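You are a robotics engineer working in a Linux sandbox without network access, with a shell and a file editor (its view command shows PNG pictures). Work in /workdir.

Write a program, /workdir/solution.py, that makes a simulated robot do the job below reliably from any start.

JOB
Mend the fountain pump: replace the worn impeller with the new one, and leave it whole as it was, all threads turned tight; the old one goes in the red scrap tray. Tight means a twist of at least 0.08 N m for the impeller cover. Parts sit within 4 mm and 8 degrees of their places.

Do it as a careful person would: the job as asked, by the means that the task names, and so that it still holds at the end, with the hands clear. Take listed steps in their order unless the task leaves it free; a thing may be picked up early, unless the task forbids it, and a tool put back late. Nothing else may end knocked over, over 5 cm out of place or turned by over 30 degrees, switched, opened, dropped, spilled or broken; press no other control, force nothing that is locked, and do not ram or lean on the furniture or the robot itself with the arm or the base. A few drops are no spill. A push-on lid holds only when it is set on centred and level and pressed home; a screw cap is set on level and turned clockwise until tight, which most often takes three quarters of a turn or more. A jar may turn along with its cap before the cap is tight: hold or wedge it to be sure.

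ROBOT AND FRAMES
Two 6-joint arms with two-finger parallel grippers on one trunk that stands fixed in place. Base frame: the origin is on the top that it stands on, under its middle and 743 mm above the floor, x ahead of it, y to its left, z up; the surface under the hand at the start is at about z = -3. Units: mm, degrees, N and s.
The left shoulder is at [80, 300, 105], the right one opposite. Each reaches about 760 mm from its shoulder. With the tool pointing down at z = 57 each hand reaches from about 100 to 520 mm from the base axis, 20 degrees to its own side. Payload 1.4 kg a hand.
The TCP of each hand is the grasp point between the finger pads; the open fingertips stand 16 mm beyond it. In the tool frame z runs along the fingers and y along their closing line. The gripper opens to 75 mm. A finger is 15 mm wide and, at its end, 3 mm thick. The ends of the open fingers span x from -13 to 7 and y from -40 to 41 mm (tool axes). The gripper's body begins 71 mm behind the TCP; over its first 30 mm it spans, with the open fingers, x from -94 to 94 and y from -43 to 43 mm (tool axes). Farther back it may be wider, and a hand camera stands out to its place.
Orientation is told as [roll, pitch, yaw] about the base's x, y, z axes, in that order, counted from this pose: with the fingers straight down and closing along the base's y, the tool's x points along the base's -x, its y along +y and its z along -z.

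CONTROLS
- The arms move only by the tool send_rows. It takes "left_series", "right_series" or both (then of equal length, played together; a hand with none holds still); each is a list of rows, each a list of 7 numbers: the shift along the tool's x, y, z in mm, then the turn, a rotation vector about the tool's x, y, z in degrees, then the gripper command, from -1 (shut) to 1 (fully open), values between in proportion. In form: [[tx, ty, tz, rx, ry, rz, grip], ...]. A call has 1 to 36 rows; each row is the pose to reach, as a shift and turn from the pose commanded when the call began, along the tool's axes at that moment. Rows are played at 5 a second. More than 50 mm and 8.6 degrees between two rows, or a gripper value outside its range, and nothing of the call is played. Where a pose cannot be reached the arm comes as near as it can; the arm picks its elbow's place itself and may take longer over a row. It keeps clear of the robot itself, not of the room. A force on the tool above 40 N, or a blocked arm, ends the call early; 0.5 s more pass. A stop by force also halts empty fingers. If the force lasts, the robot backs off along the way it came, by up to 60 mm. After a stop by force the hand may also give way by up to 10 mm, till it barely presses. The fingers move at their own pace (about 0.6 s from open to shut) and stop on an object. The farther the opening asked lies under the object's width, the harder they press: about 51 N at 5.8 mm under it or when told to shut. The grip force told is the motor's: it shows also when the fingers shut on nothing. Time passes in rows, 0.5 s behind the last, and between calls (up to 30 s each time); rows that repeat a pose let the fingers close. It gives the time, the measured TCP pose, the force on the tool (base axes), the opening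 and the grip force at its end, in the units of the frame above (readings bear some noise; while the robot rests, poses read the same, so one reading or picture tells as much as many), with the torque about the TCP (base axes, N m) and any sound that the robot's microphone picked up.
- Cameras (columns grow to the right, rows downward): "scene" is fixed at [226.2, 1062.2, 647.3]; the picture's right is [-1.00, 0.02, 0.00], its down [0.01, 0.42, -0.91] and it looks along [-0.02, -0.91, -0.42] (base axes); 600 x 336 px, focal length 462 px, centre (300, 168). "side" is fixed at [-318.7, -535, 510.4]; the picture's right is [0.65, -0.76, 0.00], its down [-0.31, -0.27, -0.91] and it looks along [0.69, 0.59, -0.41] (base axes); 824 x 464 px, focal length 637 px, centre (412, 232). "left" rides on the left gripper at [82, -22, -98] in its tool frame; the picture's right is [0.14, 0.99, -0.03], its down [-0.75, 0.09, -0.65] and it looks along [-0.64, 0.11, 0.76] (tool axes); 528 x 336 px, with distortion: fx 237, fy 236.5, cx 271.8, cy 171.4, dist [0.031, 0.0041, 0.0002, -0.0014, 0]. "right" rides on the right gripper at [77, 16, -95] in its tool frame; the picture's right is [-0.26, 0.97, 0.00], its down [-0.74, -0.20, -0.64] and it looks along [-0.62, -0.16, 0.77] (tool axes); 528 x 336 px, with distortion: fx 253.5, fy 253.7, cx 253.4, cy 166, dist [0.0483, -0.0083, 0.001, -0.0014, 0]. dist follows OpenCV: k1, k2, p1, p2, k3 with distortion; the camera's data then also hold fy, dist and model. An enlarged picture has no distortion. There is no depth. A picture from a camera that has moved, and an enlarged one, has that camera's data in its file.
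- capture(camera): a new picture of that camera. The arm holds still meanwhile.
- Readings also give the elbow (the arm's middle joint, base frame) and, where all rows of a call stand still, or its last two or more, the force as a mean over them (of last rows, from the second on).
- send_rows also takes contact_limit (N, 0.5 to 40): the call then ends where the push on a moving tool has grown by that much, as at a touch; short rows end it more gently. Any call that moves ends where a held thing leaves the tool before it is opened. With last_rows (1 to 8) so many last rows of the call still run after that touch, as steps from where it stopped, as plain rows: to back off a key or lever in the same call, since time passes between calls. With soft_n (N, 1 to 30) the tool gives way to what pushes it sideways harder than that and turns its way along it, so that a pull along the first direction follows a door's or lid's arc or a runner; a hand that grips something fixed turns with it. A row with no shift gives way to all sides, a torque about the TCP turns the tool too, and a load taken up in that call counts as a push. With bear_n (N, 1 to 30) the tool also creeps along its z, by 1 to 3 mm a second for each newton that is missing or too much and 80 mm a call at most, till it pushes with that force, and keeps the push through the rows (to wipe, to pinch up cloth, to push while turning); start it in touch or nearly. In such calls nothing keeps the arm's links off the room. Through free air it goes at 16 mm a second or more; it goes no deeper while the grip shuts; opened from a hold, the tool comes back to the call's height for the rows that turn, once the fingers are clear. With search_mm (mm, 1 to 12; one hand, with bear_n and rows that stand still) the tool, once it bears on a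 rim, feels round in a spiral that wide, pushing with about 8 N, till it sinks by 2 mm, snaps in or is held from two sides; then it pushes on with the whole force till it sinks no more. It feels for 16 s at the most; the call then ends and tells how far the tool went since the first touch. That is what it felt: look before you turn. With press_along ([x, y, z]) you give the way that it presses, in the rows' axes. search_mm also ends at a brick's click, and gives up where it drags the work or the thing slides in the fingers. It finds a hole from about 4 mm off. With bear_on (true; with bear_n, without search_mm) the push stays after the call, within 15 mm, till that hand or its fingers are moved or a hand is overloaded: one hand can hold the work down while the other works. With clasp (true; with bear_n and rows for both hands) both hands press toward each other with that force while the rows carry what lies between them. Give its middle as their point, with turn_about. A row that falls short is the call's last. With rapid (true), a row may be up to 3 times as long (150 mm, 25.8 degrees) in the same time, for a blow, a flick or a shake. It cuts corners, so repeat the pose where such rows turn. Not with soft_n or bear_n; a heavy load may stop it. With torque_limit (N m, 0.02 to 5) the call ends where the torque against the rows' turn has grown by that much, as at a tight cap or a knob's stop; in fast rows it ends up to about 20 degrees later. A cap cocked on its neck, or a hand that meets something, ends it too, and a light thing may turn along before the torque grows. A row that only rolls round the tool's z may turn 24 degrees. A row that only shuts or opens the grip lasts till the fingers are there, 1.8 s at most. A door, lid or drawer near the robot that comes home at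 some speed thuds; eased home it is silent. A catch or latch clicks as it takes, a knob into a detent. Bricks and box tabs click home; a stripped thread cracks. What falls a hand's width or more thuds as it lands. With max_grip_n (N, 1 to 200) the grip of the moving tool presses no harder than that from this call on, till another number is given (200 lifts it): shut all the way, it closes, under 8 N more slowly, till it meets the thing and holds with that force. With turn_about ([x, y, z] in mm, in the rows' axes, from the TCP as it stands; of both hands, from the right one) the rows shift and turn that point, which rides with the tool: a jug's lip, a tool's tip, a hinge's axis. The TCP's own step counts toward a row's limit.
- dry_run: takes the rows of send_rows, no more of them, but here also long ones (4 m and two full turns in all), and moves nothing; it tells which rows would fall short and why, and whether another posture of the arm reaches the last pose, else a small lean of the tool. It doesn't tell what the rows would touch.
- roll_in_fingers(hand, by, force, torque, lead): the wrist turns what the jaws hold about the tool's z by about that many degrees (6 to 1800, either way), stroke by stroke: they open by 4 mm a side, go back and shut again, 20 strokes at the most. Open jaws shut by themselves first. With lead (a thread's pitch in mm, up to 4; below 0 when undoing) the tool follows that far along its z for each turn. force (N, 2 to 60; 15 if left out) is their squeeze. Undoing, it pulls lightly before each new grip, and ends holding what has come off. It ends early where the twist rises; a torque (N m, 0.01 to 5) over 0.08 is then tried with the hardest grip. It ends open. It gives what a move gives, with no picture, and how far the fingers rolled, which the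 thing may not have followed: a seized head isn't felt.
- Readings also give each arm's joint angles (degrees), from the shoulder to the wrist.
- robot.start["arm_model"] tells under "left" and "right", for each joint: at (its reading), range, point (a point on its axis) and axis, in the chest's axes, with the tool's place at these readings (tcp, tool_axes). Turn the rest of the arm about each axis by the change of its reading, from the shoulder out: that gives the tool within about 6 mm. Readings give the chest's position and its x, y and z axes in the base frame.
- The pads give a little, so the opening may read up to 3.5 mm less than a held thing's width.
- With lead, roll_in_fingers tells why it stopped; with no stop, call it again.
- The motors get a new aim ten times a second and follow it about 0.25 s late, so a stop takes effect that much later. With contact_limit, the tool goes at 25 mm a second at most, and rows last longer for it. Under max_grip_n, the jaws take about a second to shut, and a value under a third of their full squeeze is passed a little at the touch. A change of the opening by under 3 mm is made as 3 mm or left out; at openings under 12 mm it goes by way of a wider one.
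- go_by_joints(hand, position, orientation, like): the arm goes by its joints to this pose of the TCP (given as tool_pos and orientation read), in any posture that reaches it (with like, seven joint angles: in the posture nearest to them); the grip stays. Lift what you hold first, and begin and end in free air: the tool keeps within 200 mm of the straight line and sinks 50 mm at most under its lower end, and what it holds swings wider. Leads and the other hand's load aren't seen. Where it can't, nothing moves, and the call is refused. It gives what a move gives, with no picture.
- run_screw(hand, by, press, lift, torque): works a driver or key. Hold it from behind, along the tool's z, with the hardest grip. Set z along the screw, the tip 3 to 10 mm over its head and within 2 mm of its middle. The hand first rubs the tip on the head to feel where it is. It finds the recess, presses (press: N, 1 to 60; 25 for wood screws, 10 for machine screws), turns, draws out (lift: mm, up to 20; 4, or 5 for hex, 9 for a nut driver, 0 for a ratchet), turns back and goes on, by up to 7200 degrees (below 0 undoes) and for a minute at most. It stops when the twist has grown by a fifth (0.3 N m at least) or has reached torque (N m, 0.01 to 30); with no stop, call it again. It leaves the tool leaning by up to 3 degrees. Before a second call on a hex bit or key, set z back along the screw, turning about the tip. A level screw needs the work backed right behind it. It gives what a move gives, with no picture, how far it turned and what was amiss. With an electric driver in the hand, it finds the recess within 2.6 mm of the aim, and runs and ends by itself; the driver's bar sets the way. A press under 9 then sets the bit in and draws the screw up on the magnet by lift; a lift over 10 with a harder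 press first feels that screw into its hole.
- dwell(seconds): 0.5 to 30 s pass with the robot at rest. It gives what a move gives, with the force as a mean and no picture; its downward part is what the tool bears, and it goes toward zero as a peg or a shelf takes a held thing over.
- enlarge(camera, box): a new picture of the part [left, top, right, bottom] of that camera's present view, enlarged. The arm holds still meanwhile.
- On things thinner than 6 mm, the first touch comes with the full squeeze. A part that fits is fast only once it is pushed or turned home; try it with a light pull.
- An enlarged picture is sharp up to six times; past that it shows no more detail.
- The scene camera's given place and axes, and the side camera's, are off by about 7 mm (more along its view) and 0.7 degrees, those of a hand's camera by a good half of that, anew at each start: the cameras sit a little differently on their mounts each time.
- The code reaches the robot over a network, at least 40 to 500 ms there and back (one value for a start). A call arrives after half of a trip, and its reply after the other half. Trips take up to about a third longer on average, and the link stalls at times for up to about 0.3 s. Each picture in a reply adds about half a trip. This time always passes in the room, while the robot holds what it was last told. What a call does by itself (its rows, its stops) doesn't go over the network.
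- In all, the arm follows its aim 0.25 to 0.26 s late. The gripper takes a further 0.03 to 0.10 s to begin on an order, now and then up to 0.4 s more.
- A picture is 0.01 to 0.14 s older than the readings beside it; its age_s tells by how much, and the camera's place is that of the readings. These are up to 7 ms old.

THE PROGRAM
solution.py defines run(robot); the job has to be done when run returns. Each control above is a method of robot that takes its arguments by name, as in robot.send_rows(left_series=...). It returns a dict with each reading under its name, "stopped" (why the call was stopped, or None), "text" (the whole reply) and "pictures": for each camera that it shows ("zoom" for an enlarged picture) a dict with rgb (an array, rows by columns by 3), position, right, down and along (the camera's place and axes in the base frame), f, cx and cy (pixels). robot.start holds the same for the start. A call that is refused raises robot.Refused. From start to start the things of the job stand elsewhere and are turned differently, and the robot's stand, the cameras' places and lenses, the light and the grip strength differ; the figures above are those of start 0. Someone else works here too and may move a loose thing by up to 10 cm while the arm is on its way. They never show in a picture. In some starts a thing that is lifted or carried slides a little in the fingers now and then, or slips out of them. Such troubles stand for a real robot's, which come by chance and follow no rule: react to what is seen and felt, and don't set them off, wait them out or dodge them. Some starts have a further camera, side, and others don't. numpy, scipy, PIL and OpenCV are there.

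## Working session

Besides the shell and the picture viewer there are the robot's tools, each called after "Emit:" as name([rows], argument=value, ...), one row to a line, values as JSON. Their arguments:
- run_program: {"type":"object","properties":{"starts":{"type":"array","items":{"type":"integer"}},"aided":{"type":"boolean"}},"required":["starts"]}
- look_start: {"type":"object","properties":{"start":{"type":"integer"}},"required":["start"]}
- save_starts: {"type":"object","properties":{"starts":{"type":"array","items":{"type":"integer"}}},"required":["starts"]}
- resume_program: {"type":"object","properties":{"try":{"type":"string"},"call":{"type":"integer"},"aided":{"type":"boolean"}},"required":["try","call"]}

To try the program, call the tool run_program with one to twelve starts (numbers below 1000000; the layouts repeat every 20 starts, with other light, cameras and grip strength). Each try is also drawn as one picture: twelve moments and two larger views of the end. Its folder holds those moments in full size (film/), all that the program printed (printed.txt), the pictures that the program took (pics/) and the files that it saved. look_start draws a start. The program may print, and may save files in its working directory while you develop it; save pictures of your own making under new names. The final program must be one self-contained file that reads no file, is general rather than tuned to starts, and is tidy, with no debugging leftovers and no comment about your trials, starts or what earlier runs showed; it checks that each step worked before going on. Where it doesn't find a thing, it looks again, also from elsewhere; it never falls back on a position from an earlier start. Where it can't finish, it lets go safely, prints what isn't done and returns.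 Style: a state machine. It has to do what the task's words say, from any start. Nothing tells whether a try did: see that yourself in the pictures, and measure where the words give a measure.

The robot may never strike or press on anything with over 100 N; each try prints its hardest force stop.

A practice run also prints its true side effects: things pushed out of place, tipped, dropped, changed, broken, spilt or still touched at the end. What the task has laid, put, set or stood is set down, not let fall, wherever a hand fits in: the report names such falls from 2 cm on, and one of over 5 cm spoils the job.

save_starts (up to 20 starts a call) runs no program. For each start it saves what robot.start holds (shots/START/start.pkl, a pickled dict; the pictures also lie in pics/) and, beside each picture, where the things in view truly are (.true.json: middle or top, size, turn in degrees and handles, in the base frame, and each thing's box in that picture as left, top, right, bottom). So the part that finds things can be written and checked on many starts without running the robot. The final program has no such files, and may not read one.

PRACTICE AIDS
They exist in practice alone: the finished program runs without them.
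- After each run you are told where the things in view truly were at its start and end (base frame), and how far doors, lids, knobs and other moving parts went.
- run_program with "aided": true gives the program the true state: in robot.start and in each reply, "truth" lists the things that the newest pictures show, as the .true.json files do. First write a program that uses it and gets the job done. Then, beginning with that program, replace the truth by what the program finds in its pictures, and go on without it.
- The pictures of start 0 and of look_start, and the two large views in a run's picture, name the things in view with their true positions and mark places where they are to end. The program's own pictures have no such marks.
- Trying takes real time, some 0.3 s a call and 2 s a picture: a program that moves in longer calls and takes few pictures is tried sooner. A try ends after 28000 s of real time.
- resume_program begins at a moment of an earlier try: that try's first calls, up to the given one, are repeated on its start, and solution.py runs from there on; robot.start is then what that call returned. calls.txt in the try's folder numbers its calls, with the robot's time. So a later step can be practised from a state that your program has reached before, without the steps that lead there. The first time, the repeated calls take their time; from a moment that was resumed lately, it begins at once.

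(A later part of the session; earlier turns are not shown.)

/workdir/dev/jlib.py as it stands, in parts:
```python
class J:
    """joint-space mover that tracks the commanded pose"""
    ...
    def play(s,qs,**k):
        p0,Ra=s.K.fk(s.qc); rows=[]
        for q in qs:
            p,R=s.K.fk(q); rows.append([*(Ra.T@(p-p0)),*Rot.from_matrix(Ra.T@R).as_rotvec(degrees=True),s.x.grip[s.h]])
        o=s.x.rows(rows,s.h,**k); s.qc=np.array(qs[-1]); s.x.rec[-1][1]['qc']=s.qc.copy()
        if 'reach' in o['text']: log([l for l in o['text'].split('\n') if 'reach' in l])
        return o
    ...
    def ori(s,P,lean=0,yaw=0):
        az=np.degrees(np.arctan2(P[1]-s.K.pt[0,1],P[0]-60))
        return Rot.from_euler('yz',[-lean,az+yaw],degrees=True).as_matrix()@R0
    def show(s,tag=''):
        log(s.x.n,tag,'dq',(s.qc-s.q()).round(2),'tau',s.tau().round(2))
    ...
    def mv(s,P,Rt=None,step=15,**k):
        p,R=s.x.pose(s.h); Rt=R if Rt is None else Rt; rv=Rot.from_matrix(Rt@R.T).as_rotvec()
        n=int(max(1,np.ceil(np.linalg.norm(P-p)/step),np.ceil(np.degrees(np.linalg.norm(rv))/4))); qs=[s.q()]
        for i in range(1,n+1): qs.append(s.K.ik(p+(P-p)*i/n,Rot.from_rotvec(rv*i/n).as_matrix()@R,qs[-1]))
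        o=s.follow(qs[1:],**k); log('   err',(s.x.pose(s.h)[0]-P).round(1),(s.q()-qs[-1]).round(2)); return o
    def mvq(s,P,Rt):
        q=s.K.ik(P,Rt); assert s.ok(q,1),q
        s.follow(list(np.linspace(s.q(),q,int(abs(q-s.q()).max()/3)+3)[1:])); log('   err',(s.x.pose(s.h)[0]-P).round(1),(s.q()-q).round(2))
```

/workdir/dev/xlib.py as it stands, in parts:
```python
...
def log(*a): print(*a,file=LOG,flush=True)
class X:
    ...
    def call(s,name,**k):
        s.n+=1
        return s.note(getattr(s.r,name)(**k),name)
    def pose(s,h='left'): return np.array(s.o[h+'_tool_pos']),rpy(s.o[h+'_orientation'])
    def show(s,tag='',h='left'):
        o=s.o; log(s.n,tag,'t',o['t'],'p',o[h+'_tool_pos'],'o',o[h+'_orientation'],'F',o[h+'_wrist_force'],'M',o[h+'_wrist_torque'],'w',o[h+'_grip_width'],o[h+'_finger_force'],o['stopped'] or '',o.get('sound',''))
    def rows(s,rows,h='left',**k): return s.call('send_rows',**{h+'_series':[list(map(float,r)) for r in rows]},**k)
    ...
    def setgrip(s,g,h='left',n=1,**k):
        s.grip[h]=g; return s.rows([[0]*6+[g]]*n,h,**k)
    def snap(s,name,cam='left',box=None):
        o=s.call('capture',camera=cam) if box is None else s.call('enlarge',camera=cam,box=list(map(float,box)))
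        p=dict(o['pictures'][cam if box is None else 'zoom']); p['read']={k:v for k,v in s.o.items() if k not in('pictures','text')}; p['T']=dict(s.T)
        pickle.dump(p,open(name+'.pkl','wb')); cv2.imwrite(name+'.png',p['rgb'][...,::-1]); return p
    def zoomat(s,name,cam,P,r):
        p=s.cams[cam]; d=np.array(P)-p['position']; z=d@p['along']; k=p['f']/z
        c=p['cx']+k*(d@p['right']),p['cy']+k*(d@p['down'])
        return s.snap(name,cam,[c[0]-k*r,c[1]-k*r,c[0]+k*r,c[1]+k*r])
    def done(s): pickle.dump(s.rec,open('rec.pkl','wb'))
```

```bash
cd /workdir; grep -v '^right\|^chest\|^left_' runs/007*/log.txt | sed 's/\.0\b//g' | cut -c1-260; python3 dev/plot.py 4 runs/007_start8/[sh]_[3458].png
```

```text
   err [-0.3  0.4  0.8] [-0.11 -0.19 -0.01  0.01 -0.07 -0.2 ]
   err [-2.3 -0.8 -0.6] [ 0.29 -0.01  0.11  0.08 -0.11  0.11]
4 1 t 7.5 p [285.6, 0.2, 170.9] o [-2.4, -20.9, -50.8] F [-4.9, 6.5, -4.7] M [0.14, -0.03, -0.05] w 75 0.1  
[('new impeller', [240, 138, 21], 0, -1), ('foam ring', [297, 3, 110], 0, -77), ('impeller cover', [297, 3, 91], 0, -77), ('strainer cage', [297, 3, 97], 0, -77), ('pump motor', [305, -31, 44], 0, -77)]
   err [-0.3  0.9 -3.5] [ 0.02  0.63 -0.14  0.4   0.14  0.04]
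7 2 t 9.6 p [286.8, 0.2, 123] o [-2.1, -20.2, -50.6] F [5.8, -6.6, 2.4] M [0.06, 0.08, -0.02] w 75 0  
[('new impeller', [240, 138, 21], 0, -1), ('foam ring', [297, 3, 110], 0, -77), ('impeller cover', [297, 3, 91], 0, -77), ('strainer cage', [297, 3, 97], 0, -77), ('pump motor', [305, -31, 44], 0, -77)]
10 3 t 11.4 p [289.5, 1.4, 123.7] o [-1.2, -20.8, -50.4] F [3.8, -3.4, 1.3] M [0.08, -0.01, -0.07] w 57.6 24.3  
[('new impeller', [240, 138, 21], 0, -1), ('foam ring', [297, 3, 110], 0, -77), ('impeller cover', [297, 3, 91], 0, -77), ('strainer cage', [297, 3, 97], 0, -77), ('pump motor', [305, -31, 44], 0, -77)]
t: 11.4
left joints allow a turn about the tool's z of: [120, -120]
heard: pop
   err [ 1.7  1.1 -1.7] [-0.04  0.12  0.21 -0.22  0.57 -0.2 ]
11 3 t 12.5 p [288.9, 0.6, 127.8] o [-1.6, -21, -50.8] F [0, 0.5, -3.5] M [-0.03, -0.09, 0.08] w 57.6 24.7  
   err [ 1.7  1.2 -1.6] [-0.09  0.09  0.22 -0.21  0.45 -0.25]
12 6 t 13.5 p [288.9, 0.8, 130.9] o [-1.7, -21, -50.8] F [-0.4, 0.5, -4.8] M [-0.04, -0.09, -0.04] w 57.6 24.2  
   err [ 1.   0.9 -1.2] [ 0.03  0.06  0.16 -0.13  0.5  -0.14]
13 10 t 14.4 p [288.3, 0.6, 135.3] o [-1.7, -21, -50.8] F [0.7, 2.9, -4.9] M [-0.04, -0.14, -0.04] w 57.6 24.4  
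   err [ 1.9  1.7 -3.3] [-0.11  0.01  0.71 -0.62  0.62 -0.08]
14 15 t 15.4 p [289.3, 1.6, 138.2] o [-1.6, -21, -50.6] F [0.3, 0.7, -5.5] M [-0.03, -0.07, -0.08] w 57.6 24.7  
   err [ 0.9  0.6 -2.1] [ 0.08 -0.05  0.52 -0.48  0.55  0.  ]
15 25 t 16.6 p [288.4, 0.9, 149.4] o [-1.7, -21.1, -50.7] F [-4, 6.3, -5] M [-0.04, -0.09, -0.02] w 57.6 24.5  
   err [0.4 0.8 0.1] [-0.06 -0.22  0.28 -0.18  0.18  0.06]
16 75 t 19.3 p [288.8, 3, 201.5] o [-2.1, -21.2, -50.5] F [-6.8, 6.1, -6.3] M [-0.04, -0.06, 0.04] w 57.6 24.4  
18 4 t 19.3 p [288.8, 3, 201.5] o [-2.1, -21.2, -50.5] F [-6.8, 6.1, -6.3] M [-0.04, -0.06, 0.04] w 57.6 24.4  
[('new impeller', [240, 138, 21], 0, -1), ('foam ring', [297, 3, 110], 0, -77), ('impeller cover', [297, 3, 91], 0, -77), ('strainer cage', [294, 3, 175], 1, -77), ('pump motor', [305, -31, 44], 0, -77)]
   err [ 1.1 -0.1 -1.2] [ 0.24  0.31 -0.02 -0.09  0.07 -0.48]
   err [-3.8 -0.8 -2.2] [-0.13  0.44 -0.07  0.93  0.09 -0.07]
```

View /workdir/pics/m.png

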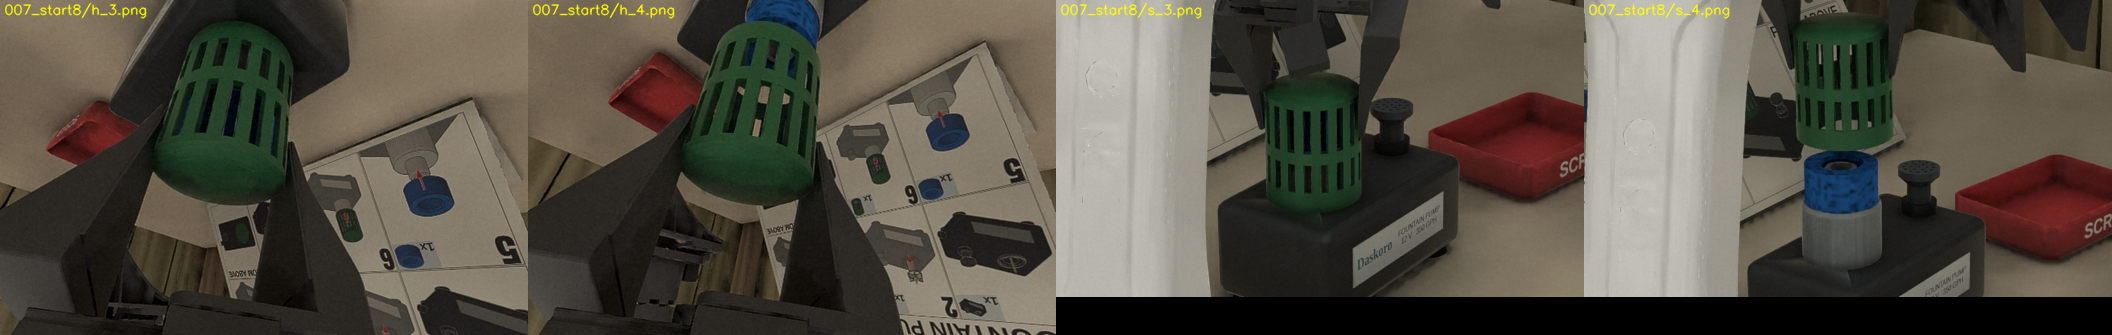

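```bash
cd /workdir; python3 - <<'E'
s=open('dev/xlib.py').read()
s=s.replace("return s.snap(name,cam,[c[0]-k*r,c[1]-k*r,c[0]+k*r,c[1]+k*r])","H,W=p['rgb'].shape[:2]; b=np.clip([c[0]-k*r,c[1]-k*r,c[0]+k*r,c[1]+k*r],0,[W,H,W,H])\n        if b[2]-b[0]>10 and b[3]-b[1]>10: return s.snap(name,cam,b)")
s=s.replace("o['stopped'] or '',o.get('sound',''))","o['stopped'] or '',[l for l in o['text'].split('\\n') if not l.startswith(('t:','left_','right_','chest','left joints','right joints'))] or '')")
open('dev/xlib.py','w').write(s)
E
cat > dev/e8.py <<'E'
def corr(j,P,lean,yaw=0):
    P=np.array(P,float); az=np.arctan2(P[1]-300,P[0]-60); A=Rot.from_euler('z',az).as_matrix()
    Rc=Rot.from_rotvec(A@np.array([-2.1,-1.1,0]),degrees=True).as_matrix()
    return P-A@np.array([3.3,6.5,-7.5]),Rc@j.ori(P,lean,yaw),Rc[:,2]
def tr(x,*ks): log([(k[:12],t['centre'],t['tilt'],t['yaw']) for k,t in x.T.items() if 'centre' in t and any(a in k for a in ks)])
def film(x,n,P,r=90,*ks):
    x.zoomat('s_'+n,'side',P,r); x.snap('h_'+n,box=[0,0,528,336]); x.show(n); tr(x,*ks)
c=np.array([297,3,62.])
E
cat > dev/e4.py <<'E'
def run(robot):
    x=X(robot); x.cams=robot.start['pictures']; j=J(x)
    P=np.array([300,295,200.]); j.mvq(P,j.ori(P,20))
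    P,R,up=corr(j,c+[0,0,57],20)
    j.mvq(P+45*up,R)
    j.mv(P,R,step=8)
    x.setgrip(-1,max_grip_n=25); x.show()
    for h in (3,6,10,75):
        j.mv(P+h*up,R,step=5); x.show(h)
    Q,R2,up2=corr(j,[300,420,-4+57],20)
    j.mvq(Q+140*up2,R2); j.mv(Q+10*up2,R2)
    for h in (3,0,-3,-6):
        j.mv(Q+h*up2,R2,step=3); x.show(h)
    x.setgrip(1); j.mv(Q+140*up2,R2)
    j.mvq(P+45*up,R); film(x,'7',c+[0,0,30],60,'cage')
    j.mv(P+10*up,R); film(x,'8',c+[0,0,30],60)
    P,R,up=corr(j,c+[0,0,26],0,-100)
    j.mvq(P+58*up,R); film(x,'9',c+[0,0,30],60)
    j.mv(P,R,step=8); film(x,'10',c+[0,0,30],60)
    x.setgrip(-1,max_grip_n=30); film(x,'11',c+[0,0,30],60,'cover','foam')
    for y in (-90,-75,-50,0,50,100):
        R=corr(j,c+[0,0,26],0,y)[1]; j.mv(P+up*(y+100)/120,R); film(x,f'u{y}',c+[0,0,30],60,'cover','foam','motor')
    log(j.qc.tolist())
    x.done()
E
cat dev/xlib.py dev/kin.py dev/jlib.py dev/e8.py dev/e4.py > solution.py
```

```text
(no output)
```

Emit:
run_program(starts=[8], aided=true)

```text
start 8: the program ran to its end; ended at 69 s after 49 calls; force stops 0; side effects: pump cover is still touched; picture: runs/008_start8/film.png
truly, at the start (base frame, mm): new impeller middle [240.0, 138.0, 21.0], turned -1.0 degrees; foam ring middle [297.0, 3.0, 110.0], turned -77.0 degrees; impeller cover middle [297.0, 3.0, 91.0], turned -77.0 degrees; strainer cage middle [297.0, 3.0, 97.0], turned -77.0 degrees; red scrap tray top [348.0, -252.0, 0.0], turned -86.0 degrees; scrap tray middle [348.0, -252.0, 10.0], turned -86.0 degrees; pump motor middle [305.0, -31.0, 44.0], turned -77.0 degrees; pump leaflet middle [600.0, -62.0, 129.0], turned -76.0 degrees
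truly, at the end (base frame, mm): new impeller middle [240.0, 138.0, 21.0], turned -1.0 degrees; foam ring middle [297.0, 4.0, 112.0], turned 124.0 degrees; impeller cover middle [297.0, 4.0, 92.0], turned 124.0 degrees; strainer cage middle [304.0, 412.0, 30.0], turned 1.0 degrees; red scrap tray top [348.0, -252.0, 0.0], turned -86.0 degrees; pump motor middle [306.0, -31.0, 44.0], turned -76.0 degrees; scrap tray middle [348.0, -252.0, 10.0], turned -86.0 degrees; pump leaflet middle [600.0, -62.0, 129.0], turned -76.0 degrees
```

```bash
cd /workdir; cat runs/008*/log.txt | sed 's/\.0\b//g' | cut -c1-260; cd runs/008*; python3 ../../dev/plot.py 3 [sh]_8.png h_9.png [sh]_11.png h_u100.png
```

```text
   err [-0.3  0.4  0.8] [-0.11 -0.19 -0.01  0.01 -0.07 -0.2 ]
   err [-2.2 -0.5 -0.7] [ 0.25  0.03  0.07  0.18 -0.09  0.17]
   err [-0.8  2.  -4.4] [-0.04  0.56  0.12  0.41  0.13 -0.01]
4  t 10.8 p [290.9, 2.3, 123.1] o [-2, -20.7, -50.5] F [5.4, -5.6, 3] M [-0.01, 0.24, -0.07] w 57.2 24.1  
   err [-0.1 -0.2 -6.1] [ 0.1   0.37  0.85 -0.84  0.12 -0.08]
5 3 t 11.8 p [289.8, 1.4, 123.4] o [-2.1, -20.7, -50.8] F [0.8, -0.1, -6] M [-0.08, 0.06, 0.05] w 57.2 24.5  
   err [ 1.   0.9 -9.1] [-0.19  0.38  1.5  -1.4   0.05  0.03]
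6 6 t 13 p [291, 2.7, 123.4] o [-2.2, -20.6, -50.4] F [-4.4, 5, -12.5] M [-0.14, -0.07, -0.03] w 57.2 24.7  
   err [ -0.3  -0.3 -12.7] [ 0.09  0.38  2.33 -2.22  0.05  0.01]
7 10 t 14.2 p [289.7, 1.6, 123.8] o [-2.2, -20.6, -50.7] F [-4.4, 6.1, -14.5] M [-0.17, -0.13, 0.12] w 57.2 24.1  
   err [-0.6  0.2 -0.2] [ 0.03 -0.29  0.46 -0.28 -0.03  0.05]
8 75 t 17.9 p [290.5, 4.6, 201.2] o [-2.3, -21.2, -50.6] F [-5.8, 6, -5.8] M [-0.05, -0.09, 0.11] w 57.2 24.4  ['heard: pop']
   err [1.5 0.4 0.6] [ 0.15  0.18 -0.26 -0.12  0.04 -0.28]
   err [-4.4 -1.6 -1.7] [ 0.01  0.12  0.08  0.99  0.15 -0.23]
   err [-1.1 -0.7 -0.8] [-0.08  0.21 -0.07  0.35 -0.2  -0.12]
11 3 t 27.6 p [298.8, 412.1, 62.7] o [-2.4, -20.6, 27.3] F [-1, 0.9, 3.5] M [0.04, 0.11, -0.06] w 57.2 24  
   err [-1.4  0.3 -0.9] [-0.1   0.07  0.1   0.12  0.13 -0.05]
12 0 t 28.4 p [298.6, 413, 59.6] o [-2.1, -20.8, 27.4] F [-0.1, 2.5, 2.6] M [-0.08, 0.06, -0.09] w 57.2 23.8  
   err [-1.  -0.7 -0.7] [ 0.02 -0.06  0.18  0.06 -0.03  0.06]
13 -3 t 29.2 p [299.1, 411.9, 56.8] o [-2.3, -20.9, 27.4] F [-0.3, 0.3, 3.4] M [0.03, 0.1, -0.03] w 57.2 24.4  
   err [-0.5 -0.1  1. ] [ 0.13  0.   -0.28  0.46  0.27  0.07]
14 -6 t 30 p [299.7, 412.5, 55.5] o [-2, -20.9, 27.3] F [-1, 1.2, 5.6] M [-0.1, 0.1, 0.03] w 57.2 23.7  
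   err [3.6 1.  0.3] [ 0.14  0.04  0.05 -0.9  -0.06 -0.01]
   err [-0.7  1.2 -1.7] [ 0.01 -0.42  0.91 -0.52  0.17  0.31]
19 7 t 40.1 p [289.9, 4.4, 169.8] o [-2.2, -21.1, -50.3] F [-3.8, 6.5, -4.6] M [0.07, 0.07, -0.09] w 75 0  
[('strainer cag', [304, 412, 30], 0, 1)]
   err [-1.   1.3 -2.1] [-0.02  0.35 -0.09  0.52 -0.03  0.1 ]
22 8 t 41.5 p [289, 3.2, 134.4] o [-2.3, -20.3, -50.5] F [5.3, -4.2, 2.7] M [0.04, 0.03, 0.04] w 75 0.1  
[]
   err [0.6 2.7 1.2] [-0.2  -0.27  0.11  0.18  0.19  0.63]
25 9 t 48.8 p [291.4, 6.4, 154.7] o [1.4, -1.7, -150.6] F [-3.9, 7.6, -4.9] M [-0.04, 0.02, 0.06] w 75 0  
[]
   err [-0.7 -0.6 -0.9] [ 0.04  0.28 -0.22  0.2  -0.21 -0.13]
28 10 t 51.2 p [289.2, 0.9, 94.6] o [1.2, -2.1, -151.6] F [1, -0.1, 2.8] M [0.12, -0.03, 0.07] w 75 0  
[]
31 11 t 53.4 p [290.3, -1.5, 93.4] o [1.8, -2.1, -151.8] F [2.7, -3.1, 3.2] M [0.06, 0.07, 0.03] w 47.2 29.3  
[('foam ring', [297, 3, 110], 0, -77), ('impeller cov', [297, 3, 91], 0, -77)]
   err [ 1.6 -0.7 -2.1] [-0.15  0.19  0.21 -0.35 -0.03 -1.42]
34 u-90 t 54.7 p [291.5, 0.8, 93.5] o [1.1, -2.1, -142.7] F [-3.7, 7.5, -4.9] M [-0.16, 0.11, -0.2] w 47.2 29.8  
[('foam ring', [297, 3, 110], 0, -68), ('impeller cov', [297, 3, 91], 0, -68), ('pump motor', [305, -31, 44], 0, -77)]
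   err [ 1.8 -0.4 -2.1] [-0.12 -0.01  0.49 -0.48 -0.01 -2.1 ]
37 u-75 t 56.5 p [291.7, 1.1, 93.6] o [0.6, -2.3, -128.4] F [-2.9, 5, -3.5] M [0.37, 0.56, -0.14] w 47.2 29.4  
[('foam ring', [297, 4, 110], 0, -53), ('impeller cov', [297, 4, 91], 0, -53), ('pump motor', [306, -31, 45], 0, -76)]
   err [ 1.6 -0.3 -2. ] [-0.1   0.09  0.31 -0.41 -0.09 -1.49]
40 u-50 t 58.6 p [291.5, 1.2, 93.9] o [-0.5, -2.4, -102.8] F [-2.8, 5.6, -3.9] M [0.26, 0.49, -0.11] w 47.2 29.6  
[('foam ring', [297, 4, 111], 0, -28), ('impeller cov', [297, 4, 91], 0, -28), ('pump motor', [306, -31, 45], 0, -76)]
   err [ 2.4 -0.9 -1.1] [-0.13  0.05  0.1  -0.61 -0.13 -1.14]
43 u0 t 62 p [292.3, 0.7, 95.2] o [-2.2, -1.6, -52.4] F [-2.6, 4.7, -2.4] M [-0.04, 0.43, -0.06] w 47.2 29.4  
[('foam ring', [297, 4, 111], 0, 23), ('impeller cov', [297, 4, 91], 0, 23), ('pump motor', [306, -31, 44], 0, -76)]
   err [ 4.5 -1.4  0.2] [-0.19  0.21 -0.48 -0.62  0.18 -1.06]
46 u50 t 65.4 p [294.4, 0.2, 96.9] o [-2.7, 0.1, -2.3] F [6.6, -6.4, 4.2] M [0.01, 0.13, -0.06] w 47.2 29.3  
[('foam ring', [297, 4, 111], 0, 73), ('impeller cov', [297, 4, 92], 0, 73), ('pump motor', [306, -31, 44], 0, -76)]
   err [ 4.3 -1.6  1.2] [-0.21  0.28 -0.68 -0.35  0.19 -0.56]
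49 u100 t 68.8 p [294.2, 0, 98.4] o [-1.5, 2.1, 48.2] F [7.6, -6.5, 4.2] M [0.62, 0.45, -0.08] w 47.2 30.1  
[('foam ring', [297, 4, 112], 0, 124), ('impeller cov', [297, 4, 92], 0, 124), ('pump motor', [306, -31, 44], 0, -76)]
[44.40405913525827, 20.405678514563252, 86.8465438342355, 71.10454703488921, 87.0871549790184, 93.85707318993596]
```

View /workdir/pics/m.png

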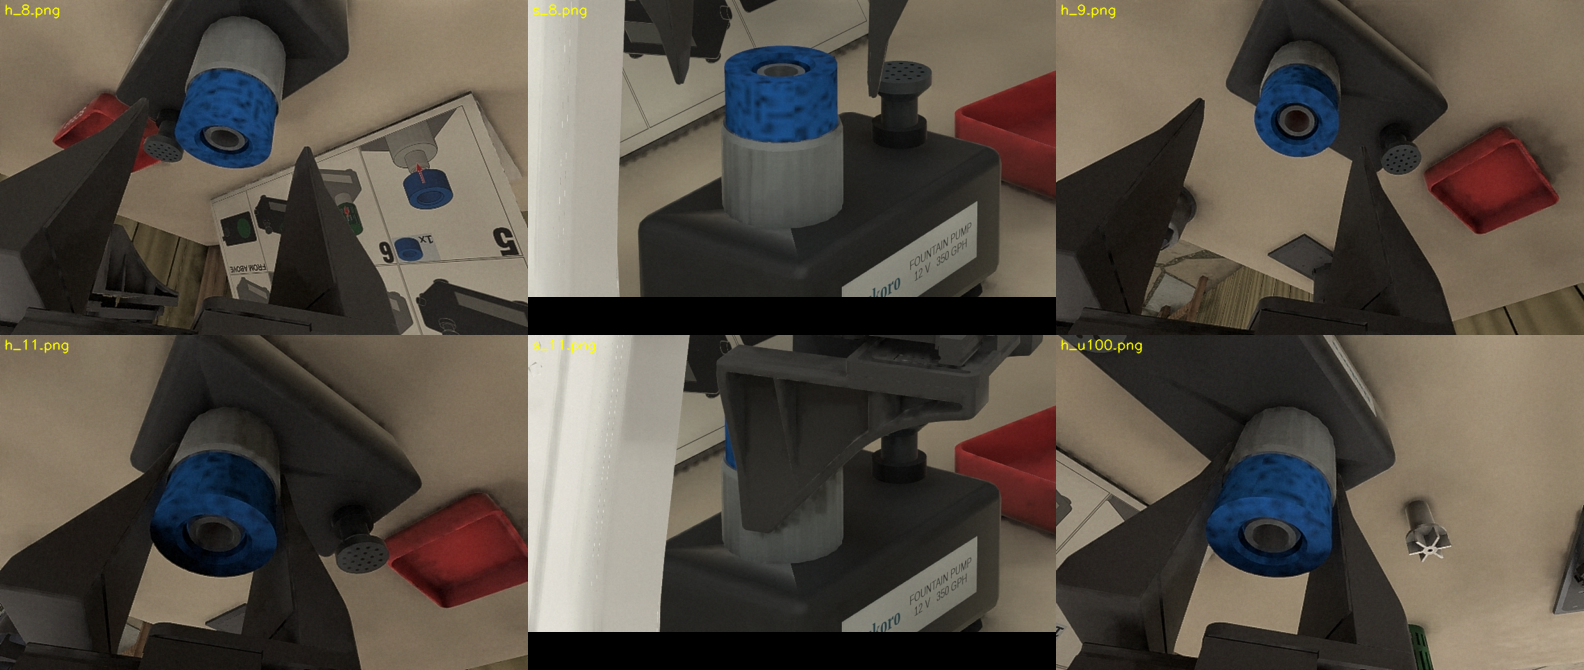

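```bash
cd /workdir; cat > dev/e5.py <<'E'
def run(robot):
    x=X(robot); x.cams={'side':robot.capture(camera='side')['pictures']['side']}; j=J(x)
    j.qc=np.array([44.40405913525827, 20.405678514563252, 86.8465438342355, 71.10454703488921, 87.0871549790184, 93.85707318993596])
    P,R,up=corr(j,c+[0,0,28],0,100); P=P+[3,-1,0]
    x.setgrip(1)
    for k in range(4):
        for y in (0,-100): j.mv(P,corr(j,c,0,y)[1])
        x.setgrip(-1,max_grip_n=30); P=x.pose()[0]
        for y in (-60,-20,20,60,100):
            R=corr(j,c+[0,0,26],0,y)[1]; j.mv(P+up*((y+100)/120),R); x.show(f'{k} {y}')
            j.play([j.qc+[0,-1.5,0,0,0,0]]); x.snap(f'h{k}_{y}'); x.show('  lift'); tr(x,'cover')
            if x.T['impeller cover']['centre'][2]>100: break
        if x.T['impeller cover']['centre'][2]>100: break
        x.setgrip(1)
    j.mv(P+up*48,R,step=5); film(x,'1',c+[0,0,30],60,'cover','foam','bush','imp'); log(x.T)
    Q,R2,up2=corr(j,[230,480,-4+26],0,y)
    j.mvq(Q+120*up2,R2); j.mv(Q+10*up2,R2)
    for h in (3,0,-3,-6):
        j.mv(Q+h*up2,R2,step=3); x.show(h)
    x.setgrip(1); j.mv(Q+120*up2,R2)
    P,R,up=corr(j,c+[0,0,57],20)
    j.mvq(P+25*up,R); film(x,'7',c+[0,0,20],40,'cage','cover')
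    j.mv(P,R); film(x,'8',c+[0,0,20],40); x.snap('h_9',box=[150,20,350,150])
    log(j.qc.tolist())
    x.done()
E
cat dev/xlib.py dev/kin.py dev/jlib.py dev/e8.py dev/e5.py > solution.py
```

```text
(no output)
```

Emit:
resume_program(try="008_start8", call=49, aided=true)

```text
start 8: the program ran to its end; ended at 230 s after 97 calls; force stops 0; side effects: pump motor was pushed out of place; picture: runs/009_start8/film.png
truly, at the start (base frame, mm): new impeller middle [240.0, 138.0, 21.0], turned -1.0 degrees; foam ring middle [297.0, 3.0, 110.0], turned -77.0 degrees; impeller cover middle [297.0, 3.0, 91.0], turned -77.0 degrees; strainer cage middle [297.0, 3.0, 97.0], turned -77.0 degrees; red scrap tray top [348.0, -252.0, 0.0], turned -86.0 degrees; scrap tray middle [348.0, -252.0, 10.0], turned -86.0 degrees; pump motor middle [305.0, -31.0, 44.0], turned -77.0 degrees; pump leaflet middle [600.0, -62.0, 129.0], turned -76.0 degrees
truly, at the end (base frame, mm): new impeller middle [240.0, 138.0, 21.0], turned -1.0 degrees; shaft bushing middle [341.0, -8.0, 85.0], turned 65.0 degrees; foam ring middle [448.0, 59.0, 19.0], turned 15.0 degrees; impeller cover middle [454.0, 41.0, 20.0], turned 15.0 degrees; strainer cage middle [304.0, 412.0, 30.0], turned 1.0 degrees; worn impeller middle [341.0, -8.0, 53.0], turned 70.0 degrees; red scrap tray top [348.0, -252.0, 0.0], turned -86.0 degrees; pump motor middle [332.0, 27.0, 44.0], turned 105.0 degrees; scrap tray middle [348.0, -252.0, 10.0], turned -86.0 degrees; pump leaflet middle [600.0, -62.0, 129.0], turned -76.0 degrees
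```

```bash
cd /workdir; cat runs/009*/log.txt | grep -v ' err'| sed 's/\.0\b//g; s/ o \[[^]]*\]//' | cut -c1-1500; cd runs/009*; python3 ../../dev/plot.py 3 [sh]_1.png [sh]_7.png h_8.png h_9.png
```

```text
5 0 -60 t 86.7 p [292.5, 2.3, 92] F [-3, 5.1, -0.4] M [0.21, 0.56, -0.12] w 47.8 28.4  
7   lift t 87.5 p [292.8, 2.5, 92.3] F [-2.9, 4.8, -2.9] M [0.16, 0.31, -0.09] w 47.8 28.2  
[('impeller cov', [297, 4, 93], 0, 164)]
8 0 -20 t 90.3 p [291.5, 1.4, 92.4] F [-4.7, 8.1, 0.2] M [0.03, 0.27, -0.1] w 47.8 28.5  
10   lift t 91.1 p [291.7, 1.7, 93.2] F [-1.8, 3.2, -2] M [-0.01, 0.15, -0.09] w 47.8 28.7  
[('impeller cov', [297, 4, 93], 0, -155)]
11 0 20 t 94.1 p [292.7, 0.7, 93.9] F [6.7, -6.9, 4.8] M [-0.12, 0.22, -0.09] w 47.8 28.6  
13   lift t 94.9 p [292.6, 0.7, 94.4] F [6.9, -7.5, 1.6] M [0.1, 0.17, -0.1] w 47.8 28.5  
[('impeller cov', [297, 4, 93], 0, -115)]
14 0 60 t 97.6 p [293.2, -0, 95.1] F [5.6, -4.7, 2.5] M [-0.53, -0.14, -0.09] w 47.8 28.8  
16   lift t 98.3 p [293.5, -0, 96.9] F [6.7, -6.7, 1.1] M [-0.01, -0.04, -0.07] w 47.6 28.3  
[('impeller cov', [297, 4, 95], 0, -75)]
17 0 100 t 101 p [293.5, -1.5, 96.4] F [5.7, -5, 3.6] M [0.01, -0.02, -0.04] w 47.6 28.3  
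19   lift t 101.7 p [293.5, -1.3, 98.6] F [4.9, -5.8, 0.8] M [0.06, -0.02, -0.06] w 47.6 28  
[('impeller cov', [297, 4, 96], 1, -35)]
24 1 -60 t 118.9 p [291.9, 1.8, 89.4] F [-5.5, 7.5, -3.5] M [-0.04, -0.05, -0.06] w 47.6 31.4  
26   lift t 119.7 p [292.1, 1.6, 91.4] F [-3.9, 3.6, -3.2] M [-0.03, -0.05, -0.06] w 47.6 31.4  
[('impeller cov', [297, 3, 98], 0, 11)]
27 1 -20 t 122.4 p [289.1, -0.6, 90.4] F [-6.9, 8.2, -3.4] M [-0.04, -0.08, -0.08] w 47.6 31.5  
29   lift t 123.1 p [289.9, -0.5, 91] F [-2.2, 2.1, -3.1] M [-0.01, -0.05, -0.02] w 47.6 31.1  
[('impeller cov', [295, 1, 97], 0, 51)]
30 1 20 t 125.8 p [292.3, 0.6, 88.3] F [4.4, -4.9, 2.9] M [-0.3, 0, -0.34] w 47.8 32  
32   lift t 126.5 p [292.3, 0.7, 89] F [6.3, -8.1, 1.6] M [0.23, 0.15, -0.46] w 47.8 31.7  
[('impeller cov', [297, 4, 94], 0, 89)]
33 1 60 t 129.4 p [287, -3.8, 89] F [3.9, -5.1, 1.7] M [-0.41, -0.2, -0.72] w 47.2 29.9  
35   lift t 130.2 p [286.7, -3.9, 89.6] F [6.5, -8.5, 1.5] M [0.08, 0.14, -0.66] w 47.2 28.9  
[('impeller cov', [286, -1, 94], 0, 105)]
36 1 100 t 133 p [289.8, -5.3, 89.6] F [5.4, -7.5, 3.4] M [0.1, 0.05, -0.81] w 47.2 29.5  
38   lift t 133.8 p [289.9, -5, 90.2] F [6.8, -8.1, -0.3] M [0.07, 0.28, -0.57] w 47.2 30.5  
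[('impeller cov', [290, -3, 94], 0, 144)]
43 2 -60 t 150.7 p [288.5, -11.1, 83.5] F [-4.9, 5.6, -0.3] M [0.11, 0.03, -0.6] w 47.2 25.6  
45   lift t 151.4 p [289.1, -10.4, 84.2] F [-1.4, -0.2, -0.6] M [0.26, 0.35, -0.46] w 47.2 29.8  
[('impeller cov', [288, -20, 94], 0, 168)]
46 2 -20 t 154.3 p [292.3, -11.7, 83.5] F [-7, 5.2, 0] M [-0.07, 0.3, -0.59] w 47.2 30  
48   lift t 155 p [292.4, -11.5, 84.5] F [-2.5, 0.2, -0.6] M [-0.13, 0.3, -0.6] w 47.2 29.4  
[('impeller cov', [300, -22, 94], 0, -154)]
49 2 20 t 158.1 p [303, -15.2, 84.6] F [6.2, -11, 2.1] M [0.22, -0.28, -0.77] w 47.2 30.3  
51   lift t 158.9 p [303.6, -14.9, 85.1] F [9, -10.8, -0.2] M [0.11, 0.21, -0.66] w 47.2 29.7  
[('impeller cov', [319, -21, 94], 0, -117)]
52 2 60 t 161.9 p [315.4, -13.5, 84.8] F [9.3, -8.2, 0.9] M [-0.04, 0.01, -0.13] w 47.4 27.2  
54   lift t 162.7 p [309.1, -10.9, 89] F [9.4, -8, 0.1] M [0.04, -0.14, -0.14] w 47.2 26.7  
[('impeller cov', [334, -4, 98], 1, -86)]
55 2 100 t 165.3 p [315.6, -22.1, 89.1] F [7.9, -8.4, 1.9] M [-0.04, -0.16, -0.14] w 47.2 27.1  
57   lift t 166.1 p [315.5, -21.8, 92.5] F [8.8, -8.9, -0.4] M [-0.09, -0.09, -0.14] w 47.2 26.8  
[('impeller cov', [332, -3, 100], 6, -47)]
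62 3 -60 t 185 p [293.8, -3, 82.9] F [-6.2, 8, -2.7] M [-0.07, -0.01, -0.04] w 0 26.3  
64   lift t 185.8 p [293.6, -2.8, 83.4] F [-1.5, 1.2, -2.5] M [-0.06, 0.02, -0.07] w 0 26.6  
[('impeller cov', [340, 0, 93], 6, 107)]
65 3 -20 t 188.4 p [291.9, -3.8, 83.3] F [-7.5, 8.3, -2.9] M [0, -0.09, -0.07] w 0 26.2  
67   lift t 189.2 p [292.2, -4.5, 83.9] F [-0.9, 1.1, -1.4] M [-0.04, -0.04, -0.06] w 0 26.5  
[('impeller cov', [341, -1, 93], 6, 107)]
68 3 20 t 192.2 p [292.3, -12.7, 83.2] F [2.9, -8.9, 4] M [0.12, -0.1, -0.14] w 0 27.1  
70   lift t 192.9 p [292.7, -12.4, 84.7] F [4.7, -8.4, 1.7] M [-0.02, 0.04, -0.12] w 0 26.3  
[('impeller cov', [344, 1, 94], 10, 106)]
71 3 60 t 195.8 p [294.3, -26.5, 92.2] F [2.4, -9.4, 5.5] M [0.26, -0.27, -0.22] w 0 26.4  
73   lift t 196.5 p [294.3, -27, 92.8] F [4.3, -10.9, 3] M [0.17, -0.01, -0.17] w 0 26.7  
[('impeller cov', [342, 11, 97], 23, 111)]
74 3 100 t 199.4 p [295.9, -19.8, 97.8] F [4.2, -9.1, 7.6] M [0.51, -0.03, -0.23] w 0 26.8  
76   lift t 200.1 p [298, -19.5, 98.8] F [4.5, -7.3, 4.4] M [0.22, -0.06, -0.11] w 0 26.9  
[('impeller cov', [335, 30, 97], 59, 80)]
80 1 t 203.3 p [293, -2.9, 128.7] F [-6.2, 5.2, -3.6] M [0.03, -0.06, 0.07] w 75 0.1  
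[('new impeller', [240, 138, 21], 0, -1), ('foam ring', [448, 59, 19], 90, 15), ('impeller cov', [454, 41, 20], 90, 15), ('worn impelle', [341, -8, 53], 0, 70), ('shaft bushin', [341, -8, 85], 0, 65)]
{'new impeller': {'name': 'new impeller', 'centre': [240, 138, 21], 'size': [33, 33, 50], 'yaw': -1, 'tilt': 0, 'foot_top_z': [-4, 46]}, 'foam ring': {'name': 'foam ring', 'centre': [448, 59, 19], 'size': [45, 43, 24], 'yaw': 15, 'tilt': 90, 'foot_top_z': [-10, 49]}, 'impeller cover': {'name': 'impeller cover', 'centre': [454, 41, 20], 'size': [49, 49, 57], 'yaw': 15, 'tilt': 90, 'foot_top_z': [-7, 47]}, 'strainer cage': {'name': 'strainer cage', 'centre': [304, 412, 30], 'size': [58, 58, 69], 'yaw': 1, 'tilt': 0, 'foot_top_z': [-4, 65]}, 'red scrap tray': {'name': 'red scrap tray', 'top': [348, -252, 0], 'size': [116, 86], 'yaw': -86}, 'pump motor': {'name': 'pump motor', 'centre': [332, 27, 44], 'size': [161, 86, 97], 'yaw': 105, 'tilt': 0, 'foot_top_z': [-4, 93]}, 'scrap tray': {'name': 'scrap tray', 'centre': [348, -252, 10], 'size': [130, 100, 28], 'yaw': -86, 'tilt': 0, 'foot_top_z': [-4, 24]}, 'pump leaflet': {'name': 'pump leaflet', 'centre': [600, -62, 129], 'size': [420, 193, 265], 'yaw': -76, 'tilt': 0, 'foot_top_z': [-4, 261]}, 'worn impeller': {'name': 'worn impeller', 'centre': [341, -8, 53], 'size': [33, 33, 50], 'yaw': 70, 'tilt': 0, 'foot_top_z': [28, 78]}, 'shaft bushing': {'name': 'shaft bushing', 'centre': [341, -8, 85], 'size': [16, 16, 13], 'yaw': 65, 'tilt': 0, 'foot_top_z': [78, 91]}}
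83 3 t 214.5 p [231.5, 474.1, 31.9] F [1.1, 0.5, 2] M [-0.09, 0, 0.09] w 75 0  
84 0 t 215.3 p [232.2, 472.7, 29.1] F [-0.6, 0.3, 3.9] M [0.01, 0.08, -0.08] w 75 0.1  
85 -3 t 216.1 p [232.6, 473.6, 26.6] F [-0.9, 0.7, 2.9] M [-0.07, -0.01, -0.07] w 75 0.1  
86 -6 t 217 p [233.3, 473.1, 24] F [-0.6, 0.6, 3.5] M [-0.04, 0.09, 0.06] w 75 0  
92 7 t 228.9 p [285.9, 0.6, 151.6] F [-5.2, 5.7, -4.1] M [0.04, 0.08, 0.06] w 75 0  
[('impeller cov', [454, 41, 20], 90, 15), ('strainer cag', [304, 412, 30], 0, 1)]
95 8 t 230.1 p [288.6, 3.3, 124.3] F [-0.7, 0.6, 1.4] M [0.05, 0.11, 0.02] w 75 0  
[]
[51.61973934526274, 13.726654339769066, 90.65621798526993, 55.30681684609397, 88.74799971434004, 0.22713930128888316]
```

View /workdir/pics/m.png

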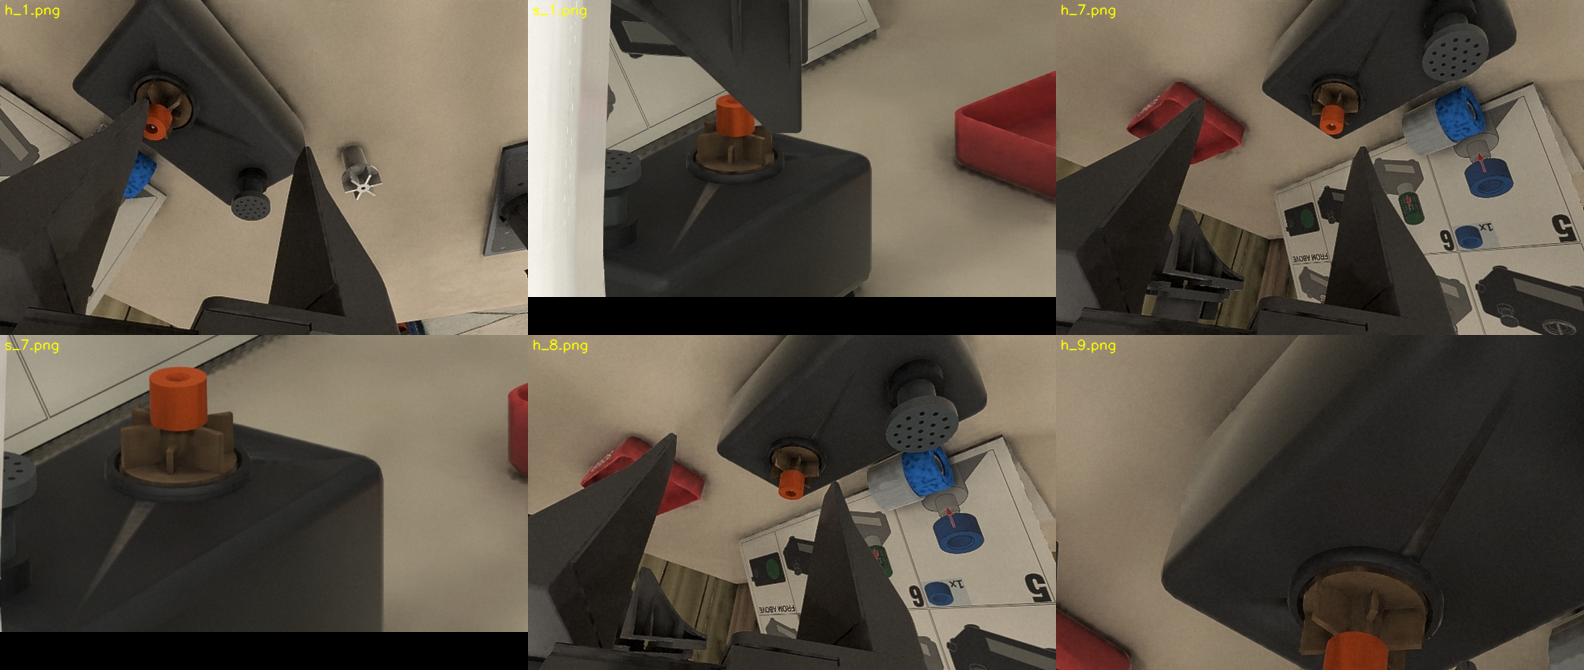

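```bash
cd /workdir
python3 -c "
import pickle
r=pickle.load(open('runs/009_start8/rec.pkl','rb'))
print(r[18][0],r[18][1]['qc'].tolist(),r[18][1]['t'])"; sed -n '66,70p' runs/009_start8/calls.txt
```

```text
send_rows [44.41572340305825, 19.58603695034331, 86.5642515903041, 70.70602994078146, 87.08732774811115, 93.86874486630404] 101.7
66 98.4 s capture
67 101.0 s send_rows
68 101.7 s send_rows
69 101.8 s capture
70 102.8 s send_rows
```

```bash
cd /workdir; cat > dev/e5.py <<'E'
def zoomhand(x,name,P,r):
    p,R=x.pose(); m=x.mount; d=R.T@(P-p)-m[0]; d=m[1].T@d; k=m[2]/d[2]; u=m[3]+k*d[:2]
    return x.snap(name,box=np.clip([u[0]-k*r,u[1]-k*r,u[0]+k*r,u[1]+k*r],0,[528,336,528,336]))
def mount(x):
    c=x.call('capture',camera='left')['pictures']['left']; p,R=x.pose()
    x.mount=(R.T@(c['position']-p),R.T@np.array([c['right'],c['down'],c['along']]).T,c['f'],np.array([c['cx'],c['cy']]))
def run(robot):
    x=X(robot); x.cams={'side':robot.capture(camera='side')['pictures']['side']}; j=J(x); mount(x)
    j.qc=np.array([44.41572340305825, 19.58603695034331, 86.5642515903041, 70.70602994078146, 87.08732774811115, 93.86874486630404])
    up=corr(j,c,0)[2]; P,R=x.pose()
    j.mv(P+up*38,R,step=5); film(x,'1',c+[0,0,30],60,'cover')
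    Q,R2,up2=corr(j,[200,470,-4+26],0,100)
    j.mvq(Q+120*up2,R2); j.mv(Q+10*up2,R2)
    j.mv(Q-5*up2,R2,step=3); x.show()
    x.setgrip(1); j.mv(Q+120*up2,R2)
    P,R,up=corr(j,c+[0,0,24],20); P=P-11*R[:,2]
    j.mvq(P+45*up,R); j.mv(P+20*up,R); film(x,'2',c+[0,0,30],50,'bush','cover','worn'); zoomhand(x,'z2',P+11*R[:,2]-8*up,35)
    j.mv(P,R,step=4); film(x,'3',c+[0,0,30],50)
    x.setgrip(-1,max_grip_n=20); film(x,'4',c+[0,0,30],50,'bush')
    for h in (4,8,12,30): j.mv(P+h*up,R,step=5); x.show(h)
    film(x,'5',c+[0,0,30],50,'bush','worn'); zoomhand(x,'z5',P+11*R[:,2]+8*up,40)
    log(j.qc.tolist())
    x.done()
E
cat dev/xlib.py dev/kin.py dev/jlib.py dev/e8.py dev/e5.py > solution.py
```

```text
(no output)
```

Emit:
resume_program(try="009_start8", call=68, aided=true)

```text
start 8: the program ran to its end; ended at 139 s after 30 calls; force stops 0; side effects: pump cover is still touched; picture: runs/010_start8/film.png
truly, at the start (base frame, mm): new impeller middle [240.0, 138.0, 21.0], turned -1.0 degrees; foam ring middle [297.0, 3.0, 110.0], turned -77.0 degrees; impeller cover middle [297.0, 3.0, 91.0], turned -77.0 degrees; strainer cage middle [297.0, 3.0, 97.0], turned -77.0 degrees; red scrap tray top [348.0, -252.0, 0.0], turned -86.0 degrees; scrap tray middle [348.0, -252.0, 10.0], turned -86.0 degrees; pump motor middle [305.0, -31.0, 44.0], turned -77.0 degrees; pump leaflet middle [600.0, -62.0, 129.0], turned -76.0 degrees
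truly, at the end (base frame, mm): new impeller middle [240.0, 138.0, 21.0], turned -1.0 degrees; foam ring middle [297.0, 6.0, 140.0], turned -34.0 degrees; impeller cover middle [296.0, 7.0, 121.0], turned -33.0 degrees; strainer cage middle [304.0, 412.0, 30.0], turned 1.0 degrees; worn impeller middle [297.0, 4.0, 53.0], turned -76.0 degrees; red scrap tray top [348.0, -252.0, 0.0], turned -86.0 degrees; pump motor middle [306.0, -31.0, 44.0], turned -76.0 degrees; scrap tray middle [348.0, -252.0, 10.0], turned -86.0 degrees; pump leaflet middle [600.0, -62.0, 129.0], turned -76.0 degrees
```

```bash
cd /workdir; cat runs/010*/log.txt | sed 's/\.0\b//g; s/ o \[[^]]*\]//' | cut -c1-300; cd runs/010*; python3 ../../dev/plot.py 3 s_2.png z2.png [sh]_4.png s_5.png z5.png
```

```text
   err [-0.4  1.  -0.6] [-0.1  -0.38  0.68 -0.4  -0.09  0.01]
4 1 t 104.1 p [293.8, 0.9, 135.9] F [-5.2, 4.3, -2.9] M [0.03, -0.09, 0.08] w 74.8 0  
[('impeller cov', [297, 4, 94], 0, -34)]
   err [-2.1 -0.4 -0.1] [ 0.47 -0.14 -0.1   0.29  1.16  0.04]
   err [-1.2 -4.4 -2.4] [ 0.18  0.18  0.46  0.37 -0.11  0.13]
   err [-0.4 -0.4 -1.2] [-0.08  0.38 -0.01  0.04 -0.03  0.09]
8  t 116.5 p [202.7, 462.9, 23.3] F [-0.9, 0.8, 3.8] M [-0.06, -0.01, -0.08] w 74.8 0.1  
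   err [ 0.3  2.  -1.1] [ 0.04  0.17  0.08 -0.53  0.24 -0.17]
   err [-0.5  1.2 -0.3] [-0.01 -0.24  0.35 -0.04  0.23  0.48]
   err [-0.1  0.5 -0.4] [-0.02 -0.02  0.11  0.    0.02 -0.09]
15 2 t 130.1 p [287.9, 6.1, 123.3] F [0.3, 0.4, 2.3] M [0.07, 0.02, 0.08] w 74.8 0.1  
[('impeller cov', [297, 4, 94], 0, -34)]
   err [ 0.2 -0.1  1.5] [-0.05 -0.09 -0.22  0.2  -0.09 -0.12]
19 3 t 131.9 p [287.9, 4.8, 105.3] F [0.9, 1.1, 2.6] M [0.08, 0, 0] w 74.8 0.1  
[]
22 4 t 134.3 p [286.9, 4.1, 102.3] F [0.7, 0.1, 3.3] M [0.14, -0.02, -0.03] w 48.2 18.3  
[]
   err [ 1.6  1.1 -0.1] [-0.28  0.11 -0.14  0.11  0.06  0.04]
23 4 t 135.5 p [289.4, 6.1, 107.7] F [-0.7, 1.5, -3.8] M [-0.09, 0.03, -0.01] w 48.2 18.3  
   err [-0.6  0.3 -0. ] [-0.04  0.22 -0.32  0.49 -0.23 -0.2 ]
24 8 t 136.4 p [287.2, 5.5, 111.7] F [-0.4, 0.8, -3.5] M [-0.03, -0.07, 0.08] w 48.2 18  
   err [-0.2  0.6 -1.2] [-0.01  0.24 -0.07  0.22  0.05  0.01]
25 12 t 137.2 p [287.7, 5.9, 114.5] F [-0.4, 2.1, -4.2] M [-0.09, 0.01, -0.06] w 48.2 18  
   err [-0.1  1.7 -3.3] [-0.18  0.31  0.26  0.12 -0.08 -0.06]
26 30 t 138.5 p [288.1, 7.7, 130.4] F [-0.9, -0.1, -3.9] M [-0.01, -0.1, 0.07] w 48.2 18  
28 5 t 138.5 p [288.1, 7.7, 130.4] F [-0.9, -0.1, -3.9] M [-0.01, -0.1, 0.07] w 48.2 18  
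[('shaft bushin', [297, 4, 84], 0, -76), ('worn impelle', [297, 4, 53], 0, -76)]
[50.9169891235712, 11.161171883283355, 88.69562684374715, 58.240649486888316, 87.26196146802201, 0.0041644507325478974]
```

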